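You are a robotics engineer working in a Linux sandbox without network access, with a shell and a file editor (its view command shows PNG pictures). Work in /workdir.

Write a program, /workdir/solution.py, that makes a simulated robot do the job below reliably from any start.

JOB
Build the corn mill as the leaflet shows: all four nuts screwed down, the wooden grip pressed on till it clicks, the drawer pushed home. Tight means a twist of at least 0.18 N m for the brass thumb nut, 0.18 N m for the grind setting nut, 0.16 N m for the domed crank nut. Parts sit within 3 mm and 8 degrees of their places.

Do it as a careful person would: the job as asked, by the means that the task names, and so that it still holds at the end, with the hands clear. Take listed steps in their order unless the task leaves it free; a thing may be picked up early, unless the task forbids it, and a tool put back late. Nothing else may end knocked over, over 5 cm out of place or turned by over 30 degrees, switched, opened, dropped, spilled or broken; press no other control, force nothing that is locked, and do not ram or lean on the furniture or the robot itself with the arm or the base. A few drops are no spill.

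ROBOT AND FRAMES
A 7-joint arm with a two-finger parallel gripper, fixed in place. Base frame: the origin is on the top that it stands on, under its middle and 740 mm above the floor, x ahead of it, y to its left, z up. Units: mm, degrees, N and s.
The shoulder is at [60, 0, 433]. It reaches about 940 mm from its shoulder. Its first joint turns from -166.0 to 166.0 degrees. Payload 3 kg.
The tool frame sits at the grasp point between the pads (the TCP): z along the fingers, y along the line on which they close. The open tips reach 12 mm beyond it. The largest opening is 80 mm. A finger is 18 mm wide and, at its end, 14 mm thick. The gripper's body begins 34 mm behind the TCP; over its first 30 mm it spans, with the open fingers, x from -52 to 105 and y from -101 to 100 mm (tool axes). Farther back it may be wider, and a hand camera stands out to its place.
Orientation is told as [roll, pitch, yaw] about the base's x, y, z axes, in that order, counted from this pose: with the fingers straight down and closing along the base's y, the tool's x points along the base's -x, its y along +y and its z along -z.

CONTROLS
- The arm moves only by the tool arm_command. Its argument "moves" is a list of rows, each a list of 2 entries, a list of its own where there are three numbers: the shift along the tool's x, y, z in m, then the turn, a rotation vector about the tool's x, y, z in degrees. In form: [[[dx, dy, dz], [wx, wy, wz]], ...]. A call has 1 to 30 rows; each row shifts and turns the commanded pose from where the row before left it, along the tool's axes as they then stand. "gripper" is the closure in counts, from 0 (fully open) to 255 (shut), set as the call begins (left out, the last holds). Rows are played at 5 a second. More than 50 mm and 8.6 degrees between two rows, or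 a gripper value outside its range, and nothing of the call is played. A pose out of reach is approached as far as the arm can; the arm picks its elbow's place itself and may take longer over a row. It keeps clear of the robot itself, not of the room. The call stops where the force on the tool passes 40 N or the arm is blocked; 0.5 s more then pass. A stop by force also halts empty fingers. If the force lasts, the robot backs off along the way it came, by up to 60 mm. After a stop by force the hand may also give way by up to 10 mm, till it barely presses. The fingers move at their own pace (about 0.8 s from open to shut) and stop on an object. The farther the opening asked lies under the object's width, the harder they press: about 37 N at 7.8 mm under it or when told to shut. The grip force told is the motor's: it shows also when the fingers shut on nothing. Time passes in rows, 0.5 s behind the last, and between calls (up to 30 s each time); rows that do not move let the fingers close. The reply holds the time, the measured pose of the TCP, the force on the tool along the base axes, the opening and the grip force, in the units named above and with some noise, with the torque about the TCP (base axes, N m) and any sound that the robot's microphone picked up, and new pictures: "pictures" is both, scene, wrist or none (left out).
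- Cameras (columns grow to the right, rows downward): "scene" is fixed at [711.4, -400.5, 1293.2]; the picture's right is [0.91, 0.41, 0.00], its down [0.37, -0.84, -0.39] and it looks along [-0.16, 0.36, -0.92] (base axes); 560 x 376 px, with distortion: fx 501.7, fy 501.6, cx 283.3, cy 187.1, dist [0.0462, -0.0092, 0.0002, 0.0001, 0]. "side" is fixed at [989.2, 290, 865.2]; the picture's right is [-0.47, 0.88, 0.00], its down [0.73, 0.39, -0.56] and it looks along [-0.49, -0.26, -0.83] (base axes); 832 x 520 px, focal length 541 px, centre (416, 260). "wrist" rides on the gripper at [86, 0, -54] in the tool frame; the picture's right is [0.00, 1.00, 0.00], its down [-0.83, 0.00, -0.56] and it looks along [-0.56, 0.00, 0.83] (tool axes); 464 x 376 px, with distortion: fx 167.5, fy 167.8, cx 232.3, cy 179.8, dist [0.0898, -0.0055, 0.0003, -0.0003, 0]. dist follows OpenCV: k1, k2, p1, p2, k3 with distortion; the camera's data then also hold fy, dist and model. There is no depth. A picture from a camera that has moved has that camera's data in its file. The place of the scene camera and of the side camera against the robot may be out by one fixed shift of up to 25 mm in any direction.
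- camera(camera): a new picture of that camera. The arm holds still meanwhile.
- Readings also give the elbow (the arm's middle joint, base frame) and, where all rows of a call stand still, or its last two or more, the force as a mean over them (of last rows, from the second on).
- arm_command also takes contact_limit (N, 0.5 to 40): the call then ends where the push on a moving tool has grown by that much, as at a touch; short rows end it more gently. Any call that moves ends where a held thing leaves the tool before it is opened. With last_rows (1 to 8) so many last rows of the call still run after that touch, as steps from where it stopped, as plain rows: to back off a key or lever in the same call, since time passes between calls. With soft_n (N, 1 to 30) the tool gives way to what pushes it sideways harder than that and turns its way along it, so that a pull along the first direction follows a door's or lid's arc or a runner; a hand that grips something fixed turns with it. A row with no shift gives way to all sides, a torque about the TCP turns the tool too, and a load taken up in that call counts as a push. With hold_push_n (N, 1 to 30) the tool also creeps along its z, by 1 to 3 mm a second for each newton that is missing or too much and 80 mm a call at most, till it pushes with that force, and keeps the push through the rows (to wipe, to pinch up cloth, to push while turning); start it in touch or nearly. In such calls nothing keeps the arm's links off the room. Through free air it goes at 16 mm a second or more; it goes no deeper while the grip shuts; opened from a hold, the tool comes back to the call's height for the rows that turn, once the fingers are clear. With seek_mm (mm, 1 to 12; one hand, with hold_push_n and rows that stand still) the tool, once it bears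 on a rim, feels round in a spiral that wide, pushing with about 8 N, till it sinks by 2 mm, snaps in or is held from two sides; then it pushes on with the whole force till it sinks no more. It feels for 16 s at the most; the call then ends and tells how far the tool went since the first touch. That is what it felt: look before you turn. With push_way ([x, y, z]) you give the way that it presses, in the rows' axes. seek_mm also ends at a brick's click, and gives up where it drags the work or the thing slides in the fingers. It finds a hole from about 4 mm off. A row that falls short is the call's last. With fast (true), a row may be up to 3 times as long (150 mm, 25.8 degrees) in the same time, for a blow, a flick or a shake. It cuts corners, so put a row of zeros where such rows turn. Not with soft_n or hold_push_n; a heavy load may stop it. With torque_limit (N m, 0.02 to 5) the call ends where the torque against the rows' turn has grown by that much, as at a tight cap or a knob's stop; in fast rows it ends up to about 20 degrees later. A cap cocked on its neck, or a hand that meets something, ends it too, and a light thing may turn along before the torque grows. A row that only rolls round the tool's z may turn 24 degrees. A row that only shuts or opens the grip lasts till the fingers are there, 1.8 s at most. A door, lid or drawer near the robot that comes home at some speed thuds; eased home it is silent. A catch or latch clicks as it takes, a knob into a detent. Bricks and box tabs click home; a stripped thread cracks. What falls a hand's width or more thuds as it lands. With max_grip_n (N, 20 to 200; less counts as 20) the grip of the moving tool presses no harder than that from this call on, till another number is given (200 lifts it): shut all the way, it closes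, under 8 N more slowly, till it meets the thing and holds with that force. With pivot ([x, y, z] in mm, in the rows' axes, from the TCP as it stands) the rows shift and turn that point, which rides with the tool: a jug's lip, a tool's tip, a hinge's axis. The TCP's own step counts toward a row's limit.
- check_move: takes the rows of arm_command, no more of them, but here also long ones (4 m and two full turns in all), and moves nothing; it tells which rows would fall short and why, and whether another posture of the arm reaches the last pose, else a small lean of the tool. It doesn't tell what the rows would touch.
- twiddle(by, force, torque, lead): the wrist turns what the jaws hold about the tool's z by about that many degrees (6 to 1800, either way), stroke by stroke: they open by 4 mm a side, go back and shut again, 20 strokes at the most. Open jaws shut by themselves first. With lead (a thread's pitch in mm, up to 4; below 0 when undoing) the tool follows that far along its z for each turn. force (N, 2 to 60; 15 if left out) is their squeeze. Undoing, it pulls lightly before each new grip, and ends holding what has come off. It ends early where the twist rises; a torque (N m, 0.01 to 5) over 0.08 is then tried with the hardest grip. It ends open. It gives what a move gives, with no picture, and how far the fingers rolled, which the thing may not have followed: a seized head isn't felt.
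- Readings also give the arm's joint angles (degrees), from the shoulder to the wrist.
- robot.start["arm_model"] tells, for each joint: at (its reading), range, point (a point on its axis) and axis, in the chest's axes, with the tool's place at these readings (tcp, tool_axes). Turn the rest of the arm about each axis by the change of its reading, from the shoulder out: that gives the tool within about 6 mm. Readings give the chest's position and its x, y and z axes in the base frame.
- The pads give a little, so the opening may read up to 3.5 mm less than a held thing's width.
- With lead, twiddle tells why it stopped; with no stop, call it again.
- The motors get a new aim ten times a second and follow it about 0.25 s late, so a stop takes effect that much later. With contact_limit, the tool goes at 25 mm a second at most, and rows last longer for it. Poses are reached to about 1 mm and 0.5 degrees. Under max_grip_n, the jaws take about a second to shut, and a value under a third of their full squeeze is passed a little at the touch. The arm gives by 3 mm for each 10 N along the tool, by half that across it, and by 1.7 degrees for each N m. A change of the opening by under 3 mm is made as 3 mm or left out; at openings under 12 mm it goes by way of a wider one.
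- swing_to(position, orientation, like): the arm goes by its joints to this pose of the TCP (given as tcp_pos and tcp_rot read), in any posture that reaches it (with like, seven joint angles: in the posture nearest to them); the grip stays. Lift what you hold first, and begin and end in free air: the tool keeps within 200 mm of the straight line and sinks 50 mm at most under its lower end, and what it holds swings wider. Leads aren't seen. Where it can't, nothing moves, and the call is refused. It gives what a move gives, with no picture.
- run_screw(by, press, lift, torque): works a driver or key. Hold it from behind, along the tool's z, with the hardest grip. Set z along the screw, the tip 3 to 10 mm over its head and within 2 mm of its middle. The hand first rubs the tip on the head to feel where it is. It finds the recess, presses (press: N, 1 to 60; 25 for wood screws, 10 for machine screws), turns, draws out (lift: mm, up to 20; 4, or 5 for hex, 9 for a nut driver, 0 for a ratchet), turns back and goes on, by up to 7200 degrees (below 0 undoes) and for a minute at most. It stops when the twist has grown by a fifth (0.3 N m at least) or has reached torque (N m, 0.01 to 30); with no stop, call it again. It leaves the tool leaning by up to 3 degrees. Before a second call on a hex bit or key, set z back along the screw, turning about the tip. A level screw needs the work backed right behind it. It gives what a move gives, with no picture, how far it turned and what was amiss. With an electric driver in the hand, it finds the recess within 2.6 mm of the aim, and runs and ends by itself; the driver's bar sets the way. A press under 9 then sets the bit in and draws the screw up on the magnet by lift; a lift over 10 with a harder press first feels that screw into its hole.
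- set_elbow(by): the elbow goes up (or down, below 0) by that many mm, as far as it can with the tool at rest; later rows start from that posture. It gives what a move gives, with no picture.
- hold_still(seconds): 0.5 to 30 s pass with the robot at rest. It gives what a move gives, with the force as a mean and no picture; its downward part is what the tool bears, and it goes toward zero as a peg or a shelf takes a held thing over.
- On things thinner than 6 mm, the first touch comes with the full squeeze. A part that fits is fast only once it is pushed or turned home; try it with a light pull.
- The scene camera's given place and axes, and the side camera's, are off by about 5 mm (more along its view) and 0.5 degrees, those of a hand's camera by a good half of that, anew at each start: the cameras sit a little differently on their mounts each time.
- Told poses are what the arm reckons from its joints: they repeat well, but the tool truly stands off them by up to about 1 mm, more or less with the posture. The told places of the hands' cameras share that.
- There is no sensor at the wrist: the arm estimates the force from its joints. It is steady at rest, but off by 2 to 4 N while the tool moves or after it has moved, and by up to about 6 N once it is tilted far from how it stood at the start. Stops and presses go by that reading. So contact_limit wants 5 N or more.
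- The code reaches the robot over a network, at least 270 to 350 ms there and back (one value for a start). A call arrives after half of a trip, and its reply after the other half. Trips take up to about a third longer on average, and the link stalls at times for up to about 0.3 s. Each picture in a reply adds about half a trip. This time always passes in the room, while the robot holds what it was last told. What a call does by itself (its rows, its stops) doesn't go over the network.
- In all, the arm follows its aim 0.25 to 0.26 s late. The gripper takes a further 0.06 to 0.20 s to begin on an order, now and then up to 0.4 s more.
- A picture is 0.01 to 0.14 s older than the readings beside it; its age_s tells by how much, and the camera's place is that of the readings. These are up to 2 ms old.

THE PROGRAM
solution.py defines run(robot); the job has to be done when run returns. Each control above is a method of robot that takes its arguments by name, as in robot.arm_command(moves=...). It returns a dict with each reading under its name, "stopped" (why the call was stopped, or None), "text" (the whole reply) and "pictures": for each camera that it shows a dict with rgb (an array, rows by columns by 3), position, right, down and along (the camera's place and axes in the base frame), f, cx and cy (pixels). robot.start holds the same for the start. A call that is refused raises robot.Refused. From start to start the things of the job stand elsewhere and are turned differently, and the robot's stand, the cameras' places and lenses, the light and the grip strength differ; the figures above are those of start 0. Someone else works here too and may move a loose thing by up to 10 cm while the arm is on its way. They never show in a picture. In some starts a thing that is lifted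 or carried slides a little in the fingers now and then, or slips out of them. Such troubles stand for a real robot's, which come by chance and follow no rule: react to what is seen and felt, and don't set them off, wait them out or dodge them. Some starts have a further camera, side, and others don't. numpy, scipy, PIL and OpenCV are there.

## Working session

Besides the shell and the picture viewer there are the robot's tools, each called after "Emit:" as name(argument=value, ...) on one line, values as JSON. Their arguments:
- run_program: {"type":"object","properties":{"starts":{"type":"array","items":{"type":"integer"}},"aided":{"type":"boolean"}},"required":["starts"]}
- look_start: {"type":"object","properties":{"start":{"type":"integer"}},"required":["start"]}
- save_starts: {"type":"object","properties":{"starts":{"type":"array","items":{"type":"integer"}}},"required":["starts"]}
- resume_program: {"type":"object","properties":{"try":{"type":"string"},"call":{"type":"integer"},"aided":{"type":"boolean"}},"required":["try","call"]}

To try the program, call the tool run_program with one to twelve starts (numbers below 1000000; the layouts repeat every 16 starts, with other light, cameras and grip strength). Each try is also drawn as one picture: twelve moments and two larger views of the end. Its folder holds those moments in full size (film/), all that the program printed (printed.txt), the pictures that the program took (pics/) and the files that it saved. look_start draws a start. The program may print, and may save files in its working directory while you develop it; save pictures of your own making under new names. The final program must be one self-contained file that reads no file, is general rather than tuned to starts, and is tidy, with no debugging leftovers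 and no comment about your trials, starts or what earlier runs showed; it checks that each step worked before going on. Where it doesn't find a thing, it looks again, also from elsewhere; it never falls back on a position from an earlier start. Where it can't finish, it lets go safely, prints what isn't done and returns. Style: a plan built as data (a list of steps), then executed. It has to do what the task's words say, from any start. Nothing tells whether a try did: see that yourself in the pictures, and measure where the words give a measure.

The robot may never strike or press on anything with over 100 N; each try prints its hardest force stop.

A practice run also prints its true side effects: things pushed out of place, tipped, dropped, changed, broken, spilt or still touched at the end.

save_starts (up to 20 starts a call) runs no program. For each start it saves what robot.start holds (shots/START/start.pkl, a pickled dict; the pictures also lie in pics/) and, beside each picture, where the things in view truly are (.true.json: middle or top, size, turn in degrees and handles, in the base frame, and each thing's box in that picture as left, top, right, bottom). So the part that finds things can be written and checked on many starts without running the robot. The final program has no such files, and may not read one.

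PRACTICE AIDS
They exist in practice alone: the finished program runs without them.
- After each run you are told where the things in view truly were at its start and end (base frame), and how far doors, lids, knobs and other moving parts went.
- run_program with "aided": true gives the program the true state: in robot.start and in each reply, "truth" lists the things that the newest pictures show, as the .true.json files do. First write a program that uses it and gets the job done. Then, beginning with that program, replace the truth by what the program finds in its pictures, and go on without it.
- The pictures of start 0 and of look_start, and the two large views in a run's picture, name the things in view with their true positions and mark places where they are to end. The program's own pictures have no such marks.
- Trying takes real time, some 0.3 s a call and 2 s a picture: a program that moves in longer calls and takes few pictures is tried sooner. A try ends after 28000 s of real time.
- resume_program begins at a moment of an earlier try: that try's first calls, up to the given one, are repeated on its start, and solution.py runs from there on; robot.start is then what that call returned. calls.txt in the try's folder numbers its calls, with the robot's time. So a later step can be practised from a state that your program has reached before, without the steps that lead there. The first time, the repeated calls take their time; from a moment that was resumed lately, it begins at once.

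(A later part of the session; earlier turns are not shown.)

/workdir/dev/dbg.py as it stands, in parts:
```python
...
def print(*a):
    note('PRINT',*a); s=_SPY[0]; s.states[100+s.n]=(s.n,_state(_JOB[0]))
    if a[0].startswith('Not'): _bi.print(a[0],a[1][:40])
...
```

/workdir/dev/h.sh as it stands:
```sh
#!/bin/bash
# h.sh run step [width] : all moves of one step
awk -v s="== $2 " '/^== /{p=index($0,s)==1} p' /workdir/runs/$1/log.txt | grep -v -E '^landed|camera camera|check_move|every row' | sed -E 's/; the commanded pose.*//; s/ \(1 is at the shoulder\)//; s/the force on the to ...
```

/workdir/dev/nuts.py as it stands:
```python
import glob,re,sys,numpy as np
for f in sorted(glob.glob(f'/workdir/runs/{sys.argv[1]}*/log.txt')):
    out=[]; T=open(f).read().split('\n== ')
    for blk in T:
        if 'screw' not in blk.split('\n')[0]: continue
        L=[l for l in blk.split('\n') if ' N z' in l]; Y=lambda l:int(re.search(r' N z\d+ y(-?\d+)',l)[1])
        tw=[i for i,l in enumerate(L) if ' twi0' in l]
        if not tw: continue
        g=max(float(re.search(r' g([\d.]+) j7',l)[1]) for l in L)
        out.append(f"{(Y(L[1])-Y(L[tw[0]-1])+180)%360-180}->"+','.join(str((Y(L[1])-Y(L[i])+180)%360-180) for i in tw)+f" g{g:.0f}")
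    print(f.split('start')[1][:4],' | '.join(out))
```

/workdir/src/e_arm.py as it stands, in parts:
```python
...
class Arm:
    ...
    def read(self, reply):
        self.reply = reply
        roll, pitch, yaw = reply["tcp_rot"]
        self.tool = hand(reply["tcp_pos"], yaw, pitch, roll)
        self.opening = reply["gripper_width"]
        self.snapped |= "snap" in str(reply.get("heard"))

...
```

Emit:
run_program(starts=[97,106,110,200,202,203,204,205,210,211,212,214], aided=true)

```text
start 97: the program ran to its end; ended at 1125 s after 469 calls; force stops 0; side effects: none; picture: runs/022_start97/film.png
truly, at the start (base frame, mm): corn mill body middle [603.0, -89.0, 96.0], turned -169.0 degrees; meal drawer middle [919.0, 17.0, 31.0], turned -180.0 degrees; burr spring middle [415.0, 3.0, 16.0], turned -179.0 degrees; ring burr middle [794.0, 40.0, 20.0], turned -180.0 degrees; cone burr middle [418.0, -112.0, 35.0], turned -179.0 degrees; mill hopper middle [864.0, -115.0, 35.0], turned -180.0 degrees; mill crank middle [340.0, 66.0, 32.0], turned -179.0 degrees; brass thumb nut middle [345.0, 2.0, 16.0], turned -179.0 degrees; brass thumb nut middle [275.0, 0.0, 16.0], turned -179.0 degrees; grind setting nut middle [348.0, -103.0, 16.0], turned -179.0 degrees; domed crank nut middle [794.0, -30.0, 19.0], turned -180.0 degrees; wooden crank grip middle [278.0, -105.0, 27.0], turned -179.0 degrees; mill crank board middle [346.0, -33.0, 9.0], turned -179.0 degrees
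truly, at the end (base frame, mm): corn mill body middle [602.0, -89.0, 96.0], turned -169.0 degrees; meal drawer middle [599.0, -73.0, 35.0], turned -169.0 degrees; burr spring middle [603.0, -93.0, 88.0], turned -174.0 degrees; ring burr middle [603.0, -94.0, 92.0], turned -170.0 degrees; cone burr middle [602.0, -94.0, 123.0], turned -170.0 degrees; mill hopper middle [604.0, -94.0, 125.0], turned -170.0 degrees; mill crank middle [612.0, -144.0, 182.0], turned -80.0 degrees; brass thumb nut middle [521.0, -109.0, 117.0], turned 177.0 degrees; brass thumb nut middle [684.0, -78.0, 117.0], turned -152.0 degrees; grind setting nut middle [603.0, -94.0, 157.0], turned 171.0 degrees; domed crank nut middle [603.0, -94.0, 189.0], turned 121.0 degrees; wooden crank grip middle [621.0, -197.0, 197.0], turned -135.0 degrees; corn mill leaflet middle [567.0, -315.0, 133.0], turned -178.0 degrees; mill hopper board middle [864.0, -45.0, 7.0], turned -180.0 degrees

start 106: the program ran to its end; ended at 1231 s after 501 calls; force stops 0; side effects: none; picture: runs/022_start106/film.png
truly, at the start (base frame, mm): corn mill body middle [266.0, -453.0, 96.0], turned 119.0 degrees; meal drawer middle [580.0, -606.0, 31.0], turned 132.0 degrees; burr spring middle [201.0, -259.0, 16.0], turned 135.0 degrees; ring burr middle [514.0, -497.0, 20.0], turned 132.0 degrees; cone burr middle [120.0, -341.0, 35.0], turned 135.0 degrees; mill hopper middle [446.0, -653.0, 35.0], turned 132.0 degrees; mill crank middle [195.0, -161.0, 32.0], turned 135.0 degrees; brass thumb nut middle [151.0, -210.0, 16.0], turned 135.0 degrees; brass thumb nut middle [102.0, -160.0, 16.0], turned 135.0 degrees; grind setting nut middle [77.0, -284.0, 16.0], turned 135.0 degrees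; domed crank nut middle [462.0, -544.0, 19.0], turned 132.0 degrees; wooden crank grip middle [28.0, -235.0, 27.0], turned 135.0 degrees; mill crank board middle [127.0, -235.0, 9.0], turned 135.0 degrees; corn mill leaflet middle [130.0, -685.0, 133.0], turned 137.0 degrees; green hose plug middle [-110.0, -177.0, 16.0], turned -121.0 degrees
truly, at the end (base frame, mm): corn mill body middle [267.0, -452.0, 96.0], turned 120.0 degrees; meal drawer middle [282.0, -445.0, 35.0], turned 120.0 degrees; burr spring middle [264.0, -455.0, 88.0], turned 127.0 degrees; ring burr middle [263.0, -454.0, 92.0], turned 120.0 degrees; cone burr middle [263.0, -455.0, 123.0], turned 135.0 degrees; mill hopper middle [264.0, -454.0, 125.0], turned 120.0 degrees; mill crank middle [219.0, -480.0, 182.0], turned -150.0 degrees; brass thumb nut middle [221.0, -383.0, 117.0], turned 116.0 degrees; brass thumb nut middle [305.0, -526.0, 117.0], turned -155.0 degrees; grind setting nut middle [263.0, -455.0, 157.0], turned 171.0 degrees; domed crank nut middle [263.0, -455.0, 189.0], turned 34.0 degrees; wooden crank grip middle [172.0, -507.0, 197.0], turned 166.0 degrees; corn mill leaflet middle [130.0, -685.0, 133.0], turned 137.0 degrees; mill crank board middle [127.0, -235.0, 9.0], turned 135.0 degrees

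start 110: the program ran to its end; ended at 560 s after 233 calls; force stops 0; side effects: none; picture: runs/022_start110/film.png
truly, at the start (base frame, mm): corn mill body middle [555.0, -104.0, 96.0], turned 180.0 degrees; meal drawer middle [883.0, 20.0, 31.0], turned -180.0 degrees; burr spring middle [374.0, -27.0, 16.0], turned -175.0 degrees; ring burr middle [758.0, 43.0, 20.0], turned -180.0 degrees; cone burr middle [384.0, -142.0, 35.0], turned -175.0 degrees; mill hopper middle [828.0, -112.0, 35.0], turned -180.0 degrees; mill crank middle [296.0, 32.0, 32.0], turned -175.0 degrees; brass thumb nut middle [305.0, -33.0, 16.0], turned -175.0 degrees; brass thumb nut middle [235.0, -38.0, 16.0], turned -175.0 degrees; grind setting nut middle [313.0, -137.0, 16.0], turned -175.0 degrees; domed crank nut middle [758.0, -27.0, 19.0], turned -180.0 degrees; wooden crank grip middle [243.0, -143.0, 27.0], turned -175.0 degrees
truly, at the end (base frame, mm): corn mill body middle [555.0, -104.0, 96.0], turned 180.0 degrees; meal drawer middle [555.0, -88.0, 35.0], turned 180.0 degrees; burr spring middle [555.0, -109.0, 88.0], turned -172.0 degrees; ring burr middle [555.0, -109.0, 92.0], turned 120.0 degrees; cone burr middle [556.0, -109.0, 123.0], turned -176.0 degrees; mill hopper middle [556.0, -109.0, 125.0], turned -180.0 degrees; mill crank middle [296.0, 32.0, 32.0], turned -175.0 degrees; brass thumb nut middle [472.0, -109.0, 117.0], turned 167.0 degrees; brass thumb nut middle [242.0, -40.0, 16.0], turned -175.0 degrees; grind setting nut middle [313.0, -137.0, 16.0], turned -175.0 degrees; domed crank nut middle [758.0, -27.0, 19.0], turned -180.0 degrees; wooden crank grip middle [243.0, -143.0, 27.0], turned -175.0 degrees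; mill crank board middle [307.0, -67.0, 9.0], turned -175.0 degrees; corn mill leaflet middle [559.0, -334.0, 133.0], turned -176.0 degrees; green hose plug middle [110.0, -210.0, 16.0], turned -71.0 degrees
Not done: set the second thumb nut on its stud; sc

start 200: the program ran to its end; ended at 1155 s after 476 calls; force stops 0; side effects: none; picture: runs/022_start200/film.png
truly, at the start (base frame, mm): corn mill body middle [579.0, -91.0, 96.0], turned -179.0 degrees; meal drawer middle [885.0, 31.0, 31.0], turned -176.0 degrees; burr spring middle [397.0, -7.0, 16.0], turned -176.0 degrees; ring burr middle [759.0, 46.0, 20.0], turned -176.0 degrees; cone burr middle [404.0, -122.0, 35.0], turned -176.0 degrees; mill hopper middle [839.0, -104.0, 35.0], turned -176.0 degrees; mill crank middle [319.0, 53.0, 32.0], turned -176.0 degrees; brass thumb nut middle [327.0, -11.0, 16.0], turned -176.0 degrees; brass thumb nut middle [257.0, -16.0, 16.0], turned -176.0 degrees; grind setting nut middle [333.0, -116.0, 16.0], turned -176.0 degrees; domed crank nut middle [764.0, -23.0, 19.0], turned -176.0 degrees; wooden crank grip middle [264.0, -121.0, 27.0], turned -176.0 degrees; mill crank board middle [329.0, -46.0, 9.0], turned -176.0 degrees; corn mill leaflet middle [562.0, -343.0, 133.0], turned -178.0 degrees
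truly, at the end (base frame, mm): corn mill body middle [579.0, -91.0, 96.0], turned -179.0 degrees; meal drawer middle [579.0, -75.0, 35.0], turned -179.0 degrees; burr spring middle [579.0, -97.0, 88.0], turned -170.0 degrees; ring burr middle [579.0, -96.0, 92.0], turned -178.0 degrees; cone burr middle [578.0, -96.0, 123.0], turned -176.0 degrees; mill hopper middle [579.0, -97.0, 125.0], turned -179.0 degrees; mill crank middle [581.0, -147.0, 182.0], turned -88.0 degrees; brass thumb nut middle [496.0, -98.0, 117.0], turned 170.0 degrees; brass thumb nut middle [662.0, -94.0, 117.0], turned -159.0 degrees; grind setting nut middle [579.0, -96.0, 157.0], turned 174.0 degrees; domed crank nut middle [579.0, -96.0, 189.0], turned 118.0 degrees; wooden crank grip middle [582.0, -201.0, 197.0], turned -144.0 degrees; corn mill leaflet middle [562.0, -343.0, 133.0], turned -178.0 degrees

start 202: the program ran to its end; ended at 1147 s after 482 calls; force stops 0; side effects: none; picture: runs/022_start202/film.png
truly, at the start (base frame, mm): corn mill body middle [266.0, -453.0, 96.0], turned 119.0 degrees; meal drawer middle [580.0, -606.0, 31.0], turned 132.0 degrees; burr spring middle [201.0, -259.0, 16.0], turned 135.0 degrees; ring burr middle [514.0, -497.0, 20.0], turned 132.0 degrees; cone burr middle [120.0, -341.0, 35.0], turned 135.0 degrees; mill hopper middle [446.0, -653.0, 35.0], turned 132.0 degrees; mill crank middle [195.0, -161.0, 32.0], turned 135.0 degrees; brass thumb nut middle [151.0, -210.0, 16.0], turned 135.0 degrees; brass thumb nut middle [102.0, -160.0, 16.0], turned 135.0 degrees; grind setting nut middle [77.0, -284.0, 16.0], turned 135.0 degrees; domed crank nut middle [462.0, -544.0, 19.0], turned 132.0 degrees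; wooden crank grip middle [28.0, -235.0, 27.0], turned 135.0 degrees; mill crank board middle [127.0, -235.0, 9.0], turned 135.0 degrees; corn mill leaflet middle [130.0, -685.0, 133.0], turned 137.0 degrees
truly, at the end (base frame, mm): corn mill body middle [266.0, -452.0, 96.0], turned 119.0 degrees; meal drawer middle [280.0, -444.0, 35.0], turned 119.0 degrees; burr spring middle [262.0, -454.0, 88.0], turned 127.0 degrees; ring burr middle [262.0, -454.0, 92.0], turned 119.0 degrees; cone burr middle [262.0, -454.0, 123.0], turned 135.0 degrees; mill hopper middle [262.0, -454.0, 125.0], turned 120.0 degrees; mill crank middle [217.0, -479.0, 182.0], turned -151.0 degrees; brass thumb nut middle [221.0, -382.0, 117.0], turned 116.0 degrees; brass thumb nut middle [302.0, -526.0, 117.0], turned -147.0 degrees; grind setting nut middle [262.0, -454.0, 157.0], turned 169.0 degrees; domed crank nut middle [262.0, -454.0, 189.0], turned 65.0 degrees; wooden crank grip middle [170.0, -505.0, 197.0], turned 165.0 degrees; corn mill leaflet middle [130.0, -685.0, 133.0], turned 137.0 degrees; mill crank board middle [127.0, -235.0, 9.0], turned 135.0 degrees

start 203: the program ran to its end; ended at 1311 s after 531 calls; force stops 0; side effects: none; picture: runs/022_start203/film.png
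truly, at the start (base frame, mm): corn mill body middle [596.0, -126.0, 96.0], turned 177.0 degrees; meal drawer middle [902.0, -5.0, 31.0], turned -180.0 degrees; burr spring middle [402.0, -34.0, 16.0], turned -180.0 degrees; ring burr middle [777.0, 17.0, 20.0], turned -180.0 degrees; cone burr middle [402.0, -149.0, 35.0], turned -180.0 degrees; mill hopper middle [847.0, -137.0, 35.0], turned -180.0 degrees; mill crank middle [328.0, 31.0, 32.0], turned -180.0 degrees; brass thumb nut middle [332.0, -34.0, 16.0], turned -180.0 degrees; brass thumb nut middle [262.0, -35.0, 16.0], turned -180.0 degrees; grind setting nut middle [332.0, -139.0, 16.0], turned -180.0 degrees; domed crank nut middle [777.0, -53.0, 19.0], turned -180.0 degrees; wooden crank grip middle [262.0, -140.0, 27.0], turned -180.0 degrees; green hose middle [107.0, -334.0, 12.0]; green hose plug middle [124.0, -196.0, 16.0], turned -76.0 degrees; green hose plug middle [86.0, -196.0, 16.0], turned -100.0 degrees; red hose plug middle [46.0, -197.0, 16.0], turned -81.0 degrees
truly, at the end (base frame, mm): corn mill body middle [596.0, -127.0, 96.0], turned 177.0 degrees; meal drawer middle [597.0, -110.0, 35.0], turned 177.0 degrees; burr spring middle [596.0, -132.0, 88.0], turned -175.0 degrees; ring burr middle [595.0, -132.0, 92.0], turned 117.0 degrees; cone burr middle [595.0, -132.0, 123.0], turned 176.0 degrees; mill hopper middle [596.0, -131.0, 125.0], turned 177.0 degrees; mill crank middle [593.0, -183.0, 182.0], turned -93.0 degrees; brass thumb nut middle [513.0, -127.0, 117.0], turned 177.0 degrees; brass thumb nut middle [679.0, -136.0, 117.0], turned -161.0 degrees; grind setting nut middle [596.0, -132.0, 157.0], turned 164.0 degrees; domed crank nut middle [596.0, -132.0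, 189.0], turned 106.0 degrees; wooden crank grip middle [590.0, -236.0, 197.0], turned -154.0 degrees; corn mill leaflet middle [633.0, -379.0, 133.0], turned -172.0 degrees

start 204: the program ran to its end; ended at 1434 s after 578 calls; force stops 0; side effects: none; picture: runs/022_start204/film.png
truly, at the start (base frame, mm): corn mill body middle [262.0, -520.0, 96.0], turned 147.0 degrees; meal drawer middle [552.0, -688.0, 31.0], turned 131.0 degrees; burr spring middle [205.0, -327.0, 16.0], turned 132.0 degrees; ring burr middle [488.0, -578.0, 20.0], turned 131.0 degrees; cone burr middle [119.0, -403.0, 35.0], turned 132.0 degrees; mill hopper middle [417.0, -733.0, 35.0], turned 131.0 degrees; mill crank middle [205.0, -229.0, 32.0], turned 132.0 degrees; brass thumb nut middle [158.0, -274.0, 16.0], turned 132.0 degrees; brass thumb nut middle [112.0, -222.0, 16.0], turned 132.0 degrees; grind setting nut middle [80.0, -344.0, 16.0], turned 132.0 degrees; domed crank nut middle [435.0, -624.0, 19.0], turned 131.0 degrees; wooden crank grip middle [33.0, -292.0, 27.0], turned 132.0 degrees; mill crank board middle [132.0, -298.0, 9.0], turned 132.0 degrees; corn mill leaflet middle [112.0, -713.0, 133.0], turned 127.0 degrees
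truly, at the end (base frame, mm): corn mill body middle [262.0, -520.0, 96.0], turned 147.0 degrees; meal drawer middle [272.0, -507.0, 35.0], turned 147.0 degrees; burr spring middle [259.0, -523.0, 88.0], turned 90.0 degrees; ring burr middle [259.0, -524.0, 92.0], turned 147.0 degrees; cone burr middle [260.0, -524.0, 123.0], turned 128.0 degrees; mill hopper middle [260.0, -524.0, 125.0], turned 147.0 degrees; mill crank middle [232.0, -567.0, 182.0], turned -123.0 degrees; brass thumb nut middle [190.0, -479.0, 117.0], turned 119.0 degrees; brass thumb nut middle [329.0, -569.0, 117.0], turned 171.0 degrees; grind setting nut middle [259.0, -524.0, 157.0], turned 105.0 degrees; domed crank nut middle [259.0, -524.0, 189.0], turned 64.0 degrees; wooden crank grip middle [203.0, -612.0, 197.0], turned 161.0 degrees; corn mill leaflet middle [112.0, -713.0, 133.0], turned 127.0 degrees; mill hopper board middle [470.0, -687.0, 7.0], turned 131.0 degrees

start 205: the program ran to its end; ended at 1113 s after 475 calls; force stops 0; side effects: none; picture: runs/022_start205/film.png
truly, at the start (base frame, mm): corn mill body middle [576.0, -117.0, 96.0], turned -164.0 degrees; meal drawer middle [878.0, 22.0, 31.0], turned -176.0 degrees; burr spring middle [389.0, -35.0, 16.0], turned -176.0 degrees; ring burr middle [752.0, 35.0, 20.0], turned -176.0 degrees; cone burr middle [397.0, -150.0, 35.0], turned -176.0 degrees; mill hopper middle [833.0, -114.0, 35.0], turned -176.0 degrees; mill crank middle [310.0, 24.0, 32.0], turned -176.0 degrees; brass thumb nut middle [319.0, -41.0, 16.0], turned -176.0 degrees; brass thumb nut middle [249.0, -46.0, 16.0], turned -176.0 degrees; grind setting nut middle [327.0, -145.0, 16.0], turned -176.0 degrees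; domed crank nut middle [757.0, -34.0, 19.0], turned -176.0 degrees; wooden crank grip middle [257.0, -151.0, 27.0], turned -176.0 degrees
truly, at the end (base frame, mm): corn mill body middle [575.0, -117.0, 96.0], turned -164.0 degrees; meal drawer middle [571.0, -101.0, 35.0], turned -164.0 degrees; burr spring middle [576.0, -122.0, 88.0], turned -156.0 degrees; ring burr middle [576.0, -122.0, 92.0], turned -164.0 degrees; cone burr middle [577.0, -121.0, 123.0], turned -160.0 degrees; mill hopper middle [577.0, -121.0, 125.0], turned -164.0 degrees; mill crank middle [591.0, -171.0, 182.0], turned -75.0 degrees; brass thumb nut middle [497.0, -144.0, 117.0], turned -173.0 degrees; brass thumb nut middle [657.0, -99.0, 117.0], turned -145.0 degrees; grind setting nut middle [577.0, -122.0, 157.0], turned -179.0 degrees; domed crank nut middle [577.0, -122.0, 189.0], turned 132.0 degrees; wooden crank grip middle [605.0, -222.0, 197.0], turned -159.0 degrees; corn mill leaflet middle [656.0, -335.0, 133.0], turned -177.0 degrees; mill hopper board middle [828.0, -44.0, 7.0], turned -176.0 degrees

start 210: the program ran to its end; ended at 1363 s after 562 calls; force stops 0; side effects: none; picture: runs/022_start210/film.png
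truly, at the start (base frame, mm): corn mill body middle [223.0, -488.0, 96.0], turned 138.0 degrees; meal drawer middle [539.0, -621.0, 31.0], turned 141.0 degrees; burr spring middle [191.0, -274.0, 16.0], turned 133.0 degrees; ring burr middle [456.0, -525.0, 20.0], turned 141.0 degrees; cone burr middle [107.0, -352.0, 35.0], turned 133.0 degrees; mill hopper middle [413.0, -689.0, 35.0], turned 141.0 degrees; mill crank middle [188.0, -175.0, 32.0], turned 133.0 degrees; brass thumb nut middle [143.0, -222.0, 16.0], turned 133.0 degrees; brass thumb nut middle [95.0, -171.0, 16.0], turned 133.0 degrees; grind setting nut middle [66.0, -294.0, 16.0], turned 133.0 degrees; domed crank nut middle [412.0, -579.0, 19.0], turned 141.0 degrees; wooden crank grip middle [19.0, -243.0, 27.0], turned 133.0 degrees; corn mill leaflet middle [88.0, -655.0, 133.0], turned 133.0 degrees; mill crank board middle [117.0, -246.0, 9.0], turned 133.0 degrees; green hose plug middle [-108.0, -176.0, 16.0], turned -123.0 degrees; green hose middle [-222.0, -257.0, 12.0]
truly, at the end (base frame, mm): corn mill body middle [223.0, -488.0, 96.0], turned 138.0 degrees; meal drawer middle [234.0, -475.0, 35.0], turned 138.0 degrees; burr spring middle [220.0, -492.0, 88.0], turned 117.0 degrees; ring burr middle [220.0, -491.0, 92.0], turned 138.0 degrees; cone burr middle [220.0, -492.0, 123.0], turned 121.0 degrees; mill hopper middle [221.0, -492.0, 125.0], turned 138.0 degrees; mill crank middle [186.0, -530.0, 182.0], turned -132.0 degrees; brass thumb nut middle [158.0, -436.0, 117.0], turned 107.0 degrees; brass thumb nut middle [282.0, -547.0, 117.0], turned 138.0 degrees; grind setting nut middle [220.0, -492.0, 157.0], turned 101.0 degrees; domed crank nut middle [220.0, -492.0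, 189.0], turned 64.0 degrees; wooden crank grip middle [151.0, -570.0, 197.0], turned 151.0 degrees; corn mill leaflet middle [88.0, -655.0, 133.0], turned 133.0 degrees

start 211: the program ran to its end; ended at 1207 s after 514 calls; force stops 0; side effects: none; picture: runs/022_start211/film.png
truly, at the start (base frame, mm): corn mill body middle [211.0, -475.0, 96.0], turned 132.0 degrees; meal drawer middle [547.0, -658.0, 31.0], turned 119.0 degrees; burr spring middle [196.0, -267.0, 16.0], turned 134.0 degrees; ring burr middle [507.0, -537.0, 20.0], turned 119.0 degrees; cone burr middle [113.0, -347.0, 35.0], turned 134.0 degrees; mill hopper middle [405.0, -674.0, 35.0], turned 119.0 degrees; mill crank middle [193.0, -169.0, 32.0], turned 134.0 degrees; brass thumb nut middle [148.0, -217.0, 16.0], turned 134.0 degrees; brass thumb nut middle [100.0, -166.0, 16.0], turned 134.0 degrees; grind setting nut middle [72.0, -289.0, 16.0], turned 134.0 degrees; domed crank nut middle [446.0, -571.0, 19.0], turned 119.0 degrees; wooden crank grip middle [23.0, -238.0, 27.0], turned 134.0 degrees; mill crank board middle [122.0, -241.0, 9.0], turned 134.0 degrees
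truly, at the end (base frame, mm): corn mill body middle [211.0, -475.0, 96.0], turned 132.0 degrees; meal drawer middle [223.0, -464.0, 35.0], turned 132.0 degrees; burr spring middle [208.0, -478.0, 88.0], turned 142.0 degrees; ring burr middle [207.0, -478.0, 92.0], turned 73.0 degrees; cone burr middle [207.0, -478.0, 123.0], turned 147.0 degrees; mill hopper middle [209.0, -479.0, 125.0], turned 132.0 degrees; mill crank middle [170.0, -513.0, 182.0], turned -138.0 degrees; brass thumb nut middle [152.0, -417.0, 117.0], turned 99.0 degrees; brass thumb nut middle [264.0, -540.0, 117.0], turned -158.0 degrees; grind setting nut middle [208.0, -478.0, 157.0], turned 165.0 degrees; domed crank nut middle [208.0, -478.0, 189.0], turned 66.0 degrees; wooden crank grip middle [130.0, -549.0, 197.0], turned 176.0 degrees; corn mill leaflet middle [103.0, -660.0, 133.0], turned 135.0 degrees

start 212: the program ran to its end; ended at 1583 s after 644 calls; force stops 0; side effects: none; picture: runs/022_start212/film.png
truly, at the start (base frame, mm): corn mill body middle [575.0, -123.0, 96.0], turned -175.0 degrees; meal drawer middle [895.0, -41.0, 31.0], turned 177.0 degrees; burr spring middle [389.0, -36.0, 16.0], turned 178.0 degrees; ring burr middle [772.0, -10.0, 20.0], turned 177.0 degrees; cone burr middle [386.0, -150.0, 35.0], turned 178.0 degrees; mill hopper middle [833.0, -169.0, 35.0], turned 177.0 degrees; mill crank middle [318.0, 32.0, 32.0], turned 178.0 degrees; brass thumb nut middle [319.0, -33.0, 16.0], turned 178.0 degrees; brass thumb nut middle [249.0, -31.0, 16.0], turned 178.0 degrees; grind setting nut middle [316.0, -138.0, 16.0], turned 178.0 degrees; domed crank nut middle [768.0, -80.0, 19.0], turned 177.0 degrees; wooden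 crank grip middle [246.0, -136.0, 27.0], turned 178.0 degrees; mill crank board middle [318.0, -68.0, 9.0], turned 178.0 degrees; corn mill leaflet middle [615.0, -380.0, 133.0], turned -179.0 degrees
truly, at the end (base frame, mm): corn mill body middle [576.0, -121.0, 96.0], turned -174.0 degrees; meal drawer middle [575.0, -105.0, 35.0], turned -174.0 degrees; burr spring middle [576.0, -126.0, 88.0], turned 177.0 degrees; ring burr middle [577.0, -126.0, 92.0], turned -174.0 degrees; cone burr middle [576.0, -126.0, 123.0], turned 180.0 degrees; mill hopper middle [577.0, -125.0, 125.0], turned -174.0 degrees; mill crank middle [582.0, -177.0, 182.0], turned -84.0 degrees; brass thumb nut middle [494.0, -134.0, 117.0], turned 166.0 degrees; brass thumb nut middle [659.0, -118.0, 117.0], turned -169.0 degrees; grind setting nut middle [577.0, -126.0, 157.0], turned -169.0 degrees; domed crank nut middle [577.0, -126.0, 189.0], turned -166.0 degrees; wooden crank grip middle [587.0, -230.0, 197.0], turned 175.0 degrees; corn mill leaflet middle [615.0, -380.0, 133.0], turned -179.0 degrees; mill hopper board middle [837.0, -99.0, 7.0], turned 177.0 degrees

start 214: the program ran to its end; ended at 1239 s after 520 calls; force stops 0; side effects: none; picture: runs/022_start214/film.png
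truly, at the start (base frame, mm): corn mill body middle [583.0, -113.0, 96.0], turned -174.0 degrees; meal drawer middle [896.0, 13.0, 31.0], turned -180.0 degrees; burr spring middle [397.0, -17.0, 16.0], turned -180.0 degrees; ring burr middle [771.0, 36.0, 20.0], turned -180.0 degrees; cone burr middle [397.0, -132.0, 35.0], turned -180.0 degrees; mill hopper middle [842.0, -119.0, 35.0], turned -180.0 degrees; mill crank middle [323.0, 48.0, 32.0], turned -180.0 degrees; brass thumb nut middle [327.0, -17.0, 16.0], turned -180.0 degrees; brass thumb nut middle [257.0, -18.0, 16.0], turned -180.0 degrees; grind setting nut middle [327.0, -122.0, 16.0], turned -180.0 degrees; domed crank nut middle [772.0, -34.0, 19.0], turned -180.0 degrees; wooden crank grip middle [257.0, -123.0, 27.0], turned -180.0 degrees; mill crank board middle [327.0, -52.0, 9.0], turned -180.0 degrees
truly, at the end (base frame, mm): corn mill body middle [584.0, -112.0, 96.0], turned -174.0 degrees; meal drawer middle [582.0, -96.0, 35.0], turned -174.0 degrees; burr spring middle [583.0, -117.0, 88.0], turned -165.0 degrees; ring burr middle [584.0, -117.0, 92.0], turned 126.0 degrees; cone burr middle [584.0, -118.0, 123.0], turned 178.0 degrees; mill hopper middle [585.0, -117.0, 125.0], turned -175.0 degrees; mill crank middle [589.0, -168.0, 182.0], turned -84.0 degrees; brass thumb nut middle [502.0, -125.0, 117.0], turned 168.0 degrees; brass thumb nut middle [667.0, -109.0, 117.0], turned -160.0 degrees; grind setting nut middle [584.0, -117.0, 157.0], turned 176.0 degrees; domed crank nut middle [584.0, -117.0, 189.0], turned 120.0 degrees; wooden crank grip middle [595.0, -221.0, 197.0], turned -126.0 degrees; corn mill leaflet middle [544.0, -363.0, 133.0], turned -176.0 degrees
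```

```bash
cd /workdir; for r in runs/022_*; do echo "$r: $(grep -c . $r/log.txt)"; grep PRINT $r/log.txt | cut -c7-150 | uniq -c; done; python3 dev/nuts.py 022; grep -l -i crack runs/022_*/log.txt; bash dev/h.sh 022_start110 9 200 | sed -E 's/ F\[[^]]*\] M[-0-9.]+//' | grep -v 'would fall' | head -50
```

```text
runs/022_start106: 866
      1 set the domed nut on the spindle: the domed nut slipped out
runs/022_start110: 435
      1 set the second thumb nut on its stud: the arm did not get there (out of reach)
      3 free the hand: the arm did not get there (out of reach)
      1 Not done: set the second thumb nut on its stud; screw the second thumb nut down; set the grind nut on the spindle; screw the grind nut down; put
runs/022_start200: 825
runs/022_start202: 840
runs/022_start203: 911
      1 put the hopper on its studs: the arm did not get there (stopped in row 5: the held thing left the tool; the commanded pose is now the measured o
      1 set the first thumb nut on its stud: the thumb nut is no longer where it was
runs/022_start204: 976
      1 put the hopper on its studs: the hopper slipped out
      1 set the first thumb nut on its stud: the thumb nut is no longer where it was
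runs/022_start205: 800
runs/022_start210: 956
      1 set the second thumb nut on its stud: the thumb nut is no longer where it was
runs/022_start211: 875
runs/022_start212: 1102
      1 put the cone burr on the spindle: the cone burr is no longer where it was
      1 set the second thumb nut on its stud: the thumb nut slipped out
      1 set the second thumb nut on its stud: the jaws did not get hold of the thumb nut
      1 set the grip on the crank's pin: the wooden grip slipped out
runs/022_start214: 891
      1 set the grip on the crank's pin: the arm did not get there (stopped in row 5: the held thing left the tool; the commanded pose is now the measur
runs/022_start97: 796
106/ 19->19 g34 | 18->18 g34 | 19->24 g20 | 33->29 g34
110/ 18->18 g32
200/ 133->161,11 g30 | 13->16 g30 | -1->3 g23 | 41->41 g31
202/ -152->-124,19 g28 | -7->5 g29 | -131->-102,26 g24 | 14->38 g28
203/ 16->16 g28 | -1->8 g28 | 3->13 g23 | 40->40 g29
204/ 13->15 g27 | 14->18 g28 | 18->24 g22 | 29->32 g28
205/ 9->11 g27 | 13->15 g27 | 17->15 g21 | 39->39 g27
210/ 18->13 g30 | 7->19 g30 | 82->110,21 g25 | 153->-180,34 g30
211/ 16->18 g29 | 13->30 g28 | -28->-1,10 g24 | 17->45,33 g28
212/ 17->17 g30 | 11->8 g30 | 21->22 g22 | 41->41,41 g30
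214/ 17->17 g30 | 8->11,15 g30 | 9->10 g21 | 36->36 g31
97/l -6->13 g29 | 13->14 g28 | 22->22 g23 | 38->38 g28
== 9 set the second thumb nut on its stud cpu51
#194 arm2  t469 p[407.8,-134.9,259.9] r[0.0,-0.1,21.1] w79.5 g0.1 j7 -20 ez743
#195 arm6  t471 p[565.4,-193.0,379.6] r[0.2,0.2,24.2] w79.5 g0.1 j7 -52 ez742
#196 set0 by=120 t472 p[565.0,-193.2,379.4] r[0.2,0.2,24.1] w79.5 g0.0 j7 -52 ez743
     > out of reach,approached as far as the arm can: row 1
#197 swi0 position=[563.76,-194.49,380.0] orientation=[0.0,0.0,23.89] like=[-21.11,0.0,0.0,125.0,0.0,35.0,-45.0] t475 p[563.4,-194.1,379.8] r[0.4,0.0,24.0] w79.5 g0.0 j7 -46 ez
hold 116 0 51 [180.0,-13.0,24.0,13.0,-3.0,15.0] 0.0 to [589.0,-11.0,131.0,41.0,-10.0,11.0] [-83.1,0.0,115.0] yaw -150.0 lean 0.0
#200 arm17 gripper=134 t481 p[255.0,-40.5,89.7] r[-0.4,14.8,-0.3] w38.5 g0.2 j7 17 ez703
sight thumb nut 0.66 [-1.2,1.0,0.0,0.0,0.0,0.0] TRUE[0.9,-0.0,0.0]
#202 arm3 gripper=134 t483 p[242.2,-37.9,55.0] r[0.0,15.2,0.3] w38.5 g0.1 j7 18 ez659
sight thumb nut 0.65 [0.2,0.1,0.0,0.0,0.0,0.0] TRUE[0.7,-0.2,0.0]
#204 arm9 contact_limit=8 t488 p[234.8,-37.4,24.3] r[0.0,15.1,-0.2] w38.5 g0.0 j7 74 ez622
#205 arm1 gripper=255 t490 p[234.8,-37.5,24.4] r[0.0,15.1,-0.2] w25.2 g31.1 j7 74 ez622
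held 25.2 [-0.5,0.0,-0.4,-0.0,-0.1,0.2]
#206 arm5  t491 p[234.6,-37.8,33.2] r[0.0,15.2,-0.2] w25.2 g31.3 j7 72 ez632
     > out of reach,approached as far as the arm can: row 3 (row 3: the arm would meet the robot's body; short by 4.0 mm and 0.0 degrees)
#207 arm6  t492 p[234.8,-37.8,33.1] r[0.0,15.1,-0.2] w25.2 g31.3 j7 72 ez632
     > out of reach,approached as far as the arm can: row 1 (row 1: the arm would meet the robot's body; short by 12.0 mm and 0.0 degrees)
PRINT set the second thumb nut on its stud: the arm did not get there (out of reach)
#208 arm3  t494 p[234.8,-37.8,33.1] r[0.0,15.1,-0.2] w25.2 g30.7 j7 72 ez632
#209 arm4  t495 p[234.8,-37.8,33.1] r[0.0,15.1,-0.2] w25.2 g31.0 j7 72 ez632
     > out of reach,approached as far as the arm can: row 1 (row 1: the arm would meet the robot's body; short by 25.0 mm and 0.0 degrees)
#210 arm11  t498 p[381.3,-69.6,260.6] r[-0.2,14.8,-0.1] w25.2 g31.0 j7 -20 ez753
#211 arm7  t500 p[587.8,-116.0,379.9] r[0.2,0.0,32.4] w25.2 g30.5 j7 -43 ez746
#212 set0 by=120 t502 p[587.5,-115.8,379.7] r[0.2,0.0,32.3] w25.2 g30.8 j7 -43 ez746
     > out of reach,approached as far as the arm can: row 1
#213 swi0 position=[587.8,-114.14,380.0] orientation=[0.0,0.0,32.8] like=[-12.2,0.0,0.0,125.0,0.0,35.0,-45.0] t504 p[587.4,-113.9,380.4] r[0.2,0.1,32.8] w25.2 g30.4 j7 -45 ez74
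#214 arm16  t509 p[243.3,-40.6,88.7] r[0.0,15.1,0.0] w25.2 g31.0 j7 44 ez698
     > out of reach,approached as far as the arm can: row 15 (row 15: the arm would meet the robot's body; short by 11.0 mm and 0.0 degrees)
PRINT free the hand: the arm did not get there (out of reach)
#215 arm3  t510 p[243.6,-40.6,89.0] r[0.0,15.1,0.0] w25.2 g31.1 j7 44 ez698
#216 arm3  t511 p[243.6,-40.6,89.0] r[0.0,15.1,0.0] w25.2 g30.2 j7 44 ez698
     > out of reach,approached as far as the arm can: row 2 (row 2: the arm would meet the robot's body; short by 11.0 mm and 0.0 degrees)
#217 arm9  t514 p[381.2,-70.6,260.4] r[-0.3,15.0,-0.4] w25.2 g30.9 j7 -19 ez753
#218 arm7  t516 p[587.2,-116.2,380.6] r[0.1,-0.4,32.7] w25.2 g31.4 j7 -44 ez746
#219 set0 by=120 t518 p[586.6,-117.3,380.2] r[0.2,-0.3,32.6] w25.2 g30.8 j7 -44 ez746
     > out of reach,approached as far as the arm can: row 1
#220 swi0 position=[587.26,-116.6,380.0] orientation=[0.0,0.0,32.53] like=[-12.47,0.0,0.0,125.0,0.0,35.0,-45.0] t520 p[587.2,-116.3,380.3] r[0.0,0.2,32.6] w25.2 g30.8 j7 -44 ez
#221 arm16  t526 p[243.2,-39.0,90.0] r[0.0,14.9,-0.2] w25.2 g30.7 j7 -67 ez652
     > out of reach,approached as far as the arm can: row 15 (row 15: the arm would meet the robot's body; short by 12.0 mm and 0.0 degrees)
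PRINT free the hand: the arm did not get there (out of reach)
#222 arm3  t528 p[243.3,-38.9,90.2] r[0.0,14.9,-0.2] w25.2 g30.5 j7 -67 ez653
#223 arm3  t529 p[243.3,-38.9,90.2] r[0.0,14.9,-0.2] w25.2 g30.4 j7 -67 ez653
     > out of reach,approached as far as the arm can: row 2 (row 2: the arm would meet the robot's body; short by 11.0 mm and 0.0 degrees)
#224 arm9  t532 p[382.5,-68.9,260.0] r[0.0,14.9,-0.2] w25.2 g30.8 j7 -42 ez691
#225 arm7  t534 p[588.9,-112.1,379.7] r[0.1,0.2,32.7] w25.2 g30.7 j7 -64 ez722
#226 set0 by=120 t536 p[588.7,-112.8,379.5] r[0.3,-0.2,33.1] w25.2 g30.8 j7 -56 ez740
     > out of reach,approached as far as the arm can: row 1
#227 swi0 position=[588.24,-112.1,380.0] orientation=[0.0,0.0,33.02] like=[-11.98,0.0,0.0,125.0,0.0,35.0,-45.0] t539 p[588.4,-112.0,380.1] r[0.2,-0.1,33.0] w25.2 g31.1 j7 -46 e
#228 arm16  t545 p[242.1,-40.9,90.8] r[-0.2,15.2,-0.2] w25.2 g30.6 j7 -67 ez629
```

```bash
cd /workdir; cat > dev/nuts.py <<'E'
import glob,re,sys,numpy as np
for f in sorted(glob.glob(f'/workdir/runs/{sys.argv[1]}*/log.txt')):
    out=[]; T=open(f).read().split('\n== ')
    for blk in T:
        if 'screw' not in blk.split('\n')[0]: continue
        L=[l for l in blk.split('\n') if ' N z' in l]; Y=lambda l:int(re.search(r' N z\d+ y(-?\d+)',l)[1])
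        H=lambda l:eval(re.search(r' r(\[.*?\])',l)[1])[2]
        tw=[i for i,l in enumerate(L) if ' twi0' in l]
        if not tw: continue
        ref=Y(L[[i for i,l in enumerate(L) if 'torque_limit' in l][0]-1]); A=lambda i:(ref-Y(L[i])+180)%360-180
        g=max(float(re.search(r' g([\d.]+) j7',l)[1]) for l in L); n=tw[-1]
        out.append(f"{A(tw[0]-1)}>"+','.join(str(A(i)) for i in tw)+f">{A(n+2)},{A(n+3)} ph{(Y(L[n+2])-H(L[n+2]))%30:.0f} M{re.search(r' M(-?[0-9.]+)',L[n+2])[1]}")
    print(f.split('start')[1][:4],f'g{g:.0f}',' | '.join(out))
E
python3 dev/nuts.py 022
```

```text
106/ g34 19>19>20,20 ph24 M0.34 | 18>18>19,19 ph26 M0.41 | 19>24>24,24 ph24 M0.36 | 33>29>36,36 ph17 M0.33
110/ g32 18>18>18,18 ph25 M0.05
200/ g31 133>161,11>15,15 ph20 M0.2 | 13>16>16,16 ph24 M0.01 | -1>3>11,11 ph14 M0.27 | 41>41>41,41 ph25 M0.2
202/ g28 -152>-124,19>19,19 ph24 M0.09 | -7>5>11,11 ph18 M0.05 | -131>-102,26>26,26 ph24 M0.25 | 14>38>38,38 ph29 M0.14
203/ g29 16>16>16,16 ph25 M0.3 | -1>8>8,8 ph4 M0.23 | 3>13>13,13 ph3 M0.34 | 40>40>41,41 ph25 M0.36
204/ g28 13>15>15,15 ph24 M0.28 | 14>18>18,18 ph24 M0.06 | 18>24>24,24 ph22 M0.55 | 29>32>38,38 ph18 M0.33
205/ g27 9>11>14,15 ph21 M0.33 | 13>15>16,16 ph24 M0.31 | 17>15>19,19 ph19 M0.64 | 39>39>40,40 ph25 M0.38
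210/ g30 18>13>16,16 ph21 M0.18 | 7>19>19,19 ph24 M0.24 | 82>110,21>21,21 ph23 M0.53 | 153>-180,34>35,35 ph23 M-0.1
211/ g28 16>18>18,18 ph23 M0.13 | 13>30>35,35 ph20 M0.33 | -28>-1,10>11,11 ph5 M0.08 | 17>45,33>36,36 ph21 M0.31
212/ g30 17>17>18,18 ph28 M0.03 | 11>8>12,12 ph20 M0.23 | 21>22>22,22 ph24 M0.4 | 41>41,41>42,42 ph27 M0.14
214/ g31 17>17>17,17 ph27 M0.28 | 8>11,15>16,16 ph25 M0.24 | 9>10>10,10 ph9 M0.08 | 36>36>37,37 ph24 M0.36
97/l g28 -6>13>15,15 ph24 M0.27 | 13>14>15,15 ph24 M0.33 | 22>22>22,22 ph28 M0.42 | 38>38>39,39 ph25 M0.29
```

```bash
cd /workdir; cat > dev/n2.py <<'E'
import re,sys
for a in sys.argv[1:]:
    run,st=a.split(':')
    for blk in open(f'/workdir/runs/{run}/log.txt').read().split('\n== '):
        if not blk.startswith(st+' '): continue
        A=blk.split('\n'); L=[(l,' '.join(x for x in A[i+1:i+5] if x.startswith('     >'))if ' twi0' in l else A[i+1]) for i,l in enumerate(A) if ' N z' in l]; Y=lambda l:int(re.search(r' N z\d+ y(-?\d+)',l)[1]); H=lambda l:eval(re.search(r' r(\[.*?\])',l)[1])[2]
        i0=[i for i,l in enumerate(L) if 'torque_limit' in l[0]][0]-1; ref=Y(L[i0][0]); h0=H(L[i0][0]); n=[i for i,l in enumerate(L) if ' twi0' in l[0]][-1]
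        print(a,' '.join(f"{'T' if 'twi0' in l else 'S' if 'torque_limit' in l else 'N' if 'gripper=255' in l else ''}{'!' if 'stopped' in x or 'rose' in x else ''}h{(h0-H(l)+90)%360-90:.0f}n{(ref-Y(l)+180)%360-180}"+(f"w{re.search(r' w([0-9.]+)',l)[1]}" if 'gripper=255' in l else '')+(re.search(r'rolled: [-0-9]+',x)[0].replace('rolled: ','r')+'s'+re.search(r'strokes: (\d+)',x)[1] if 'twi0' in l else '') for l,x in L[n-7:n+4]))
E
python3 dev/n2.py 022_start{200,203,211,214,97,204,205,106}:12 022_start{203,202,211,212}:10
```

```text
022_start200:12 Sh180n-174w41.2 h-0n-174 Sh180n6w41.2 h0n7 S!h7n-1w40.9 h-0n-1 h4n-1 T!h16n3r10s2 h16n3 Nh25n11w40.3 h25n11
022_start203:12 Sh180n66w40.9 h0n66 Sh181n-113w40.7 h0n-113 S!h131n3w41.2 h-0n3 h5n3 T!h10n13r2s2 h10n13 Nh20n13w41.4 h20n13
022_start211:12 h0n-28 h5n-28 Th33n-1r28s1 h0n-1 S!h13n2w41.3 h-0n1 h5n1 T!h12n10r1s2 h12n10 Nh22n11w41.3 h22n11
022_start214:12 Sh180n37w41.4 h-0n37 Sh180n-143w41.4 h0n-143 S!h151n9w41.4 h-0n9 h5n9 T!h5n10r0s2 h5n10 Nh15n10w41.0 h16n10
022_start97:12 Sh180n54w40.3 h-0n54 Sh181n-125w40.3 h-0n-125 S!h145n22w40.9 h-1n22 h4n22 T!h3n22r0s2 h3n22 Nh12n22w41.2 h13n22
022_start204:12 Sh180n-177w41.4 h-0n-177 Sh180n3w41.4 h-0n3 S!h34n18w40.8 h-0n18 h5n18 T!h4n24r0s2 h4n24 Nh13n24w41.1 h15n24
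022_start205:12 Sh180n40w41.0 h-0n40 Sh180n-141w41.0 h-0n-141 S!h162n18w40.7 h-1n17 h4n17 T!h11n15r1s2 h11n15 Nh20n19w40.7 h20n19
022_start106:12 Sh180n-180w41.3 h0n-180 Sh180n0w41.3 h0n0 S!h30n19w40.3 h-0n19 h5n19 T!h3n24r0s2 h3n24 Nh13n24w41.2 h13n24
022_start203:10 Sh65n-104w25.0 h0n-104 Sh65n-39w25.3 h0n-39 S!h42n-1w25.4 h0n-1 h5n-1 T!h13n8r2s2 h13n8 Nh22n8w25.4 h23n8
022_start202:10 Sh70n-94w24.8 h0n-94 Sh70n-24w25.3 h0n-24 S!h26n-7w25.3 h0n-7 h5n-7 T!h20n5r11s2 h20n5 Nh30n11w24.6 h30n11
022_start211:10 Sh50n-16w25.2 h0n-16 Sh51n22w24.8 h0n22 S!h11n13w24.8 h0n13 h5n13 T!h29n30r11s2 h29n30 Nh39n35w25.0 h39n35
022_start212:10 Sh55n-70w24.9 h0n-69 Sh55n-13w25.1 h0n-13 S!h41n11w24.9 h-0n11 h5n11 T!h8n8r2s2 h8n8 Nh18n12w24.9 h18n12
```

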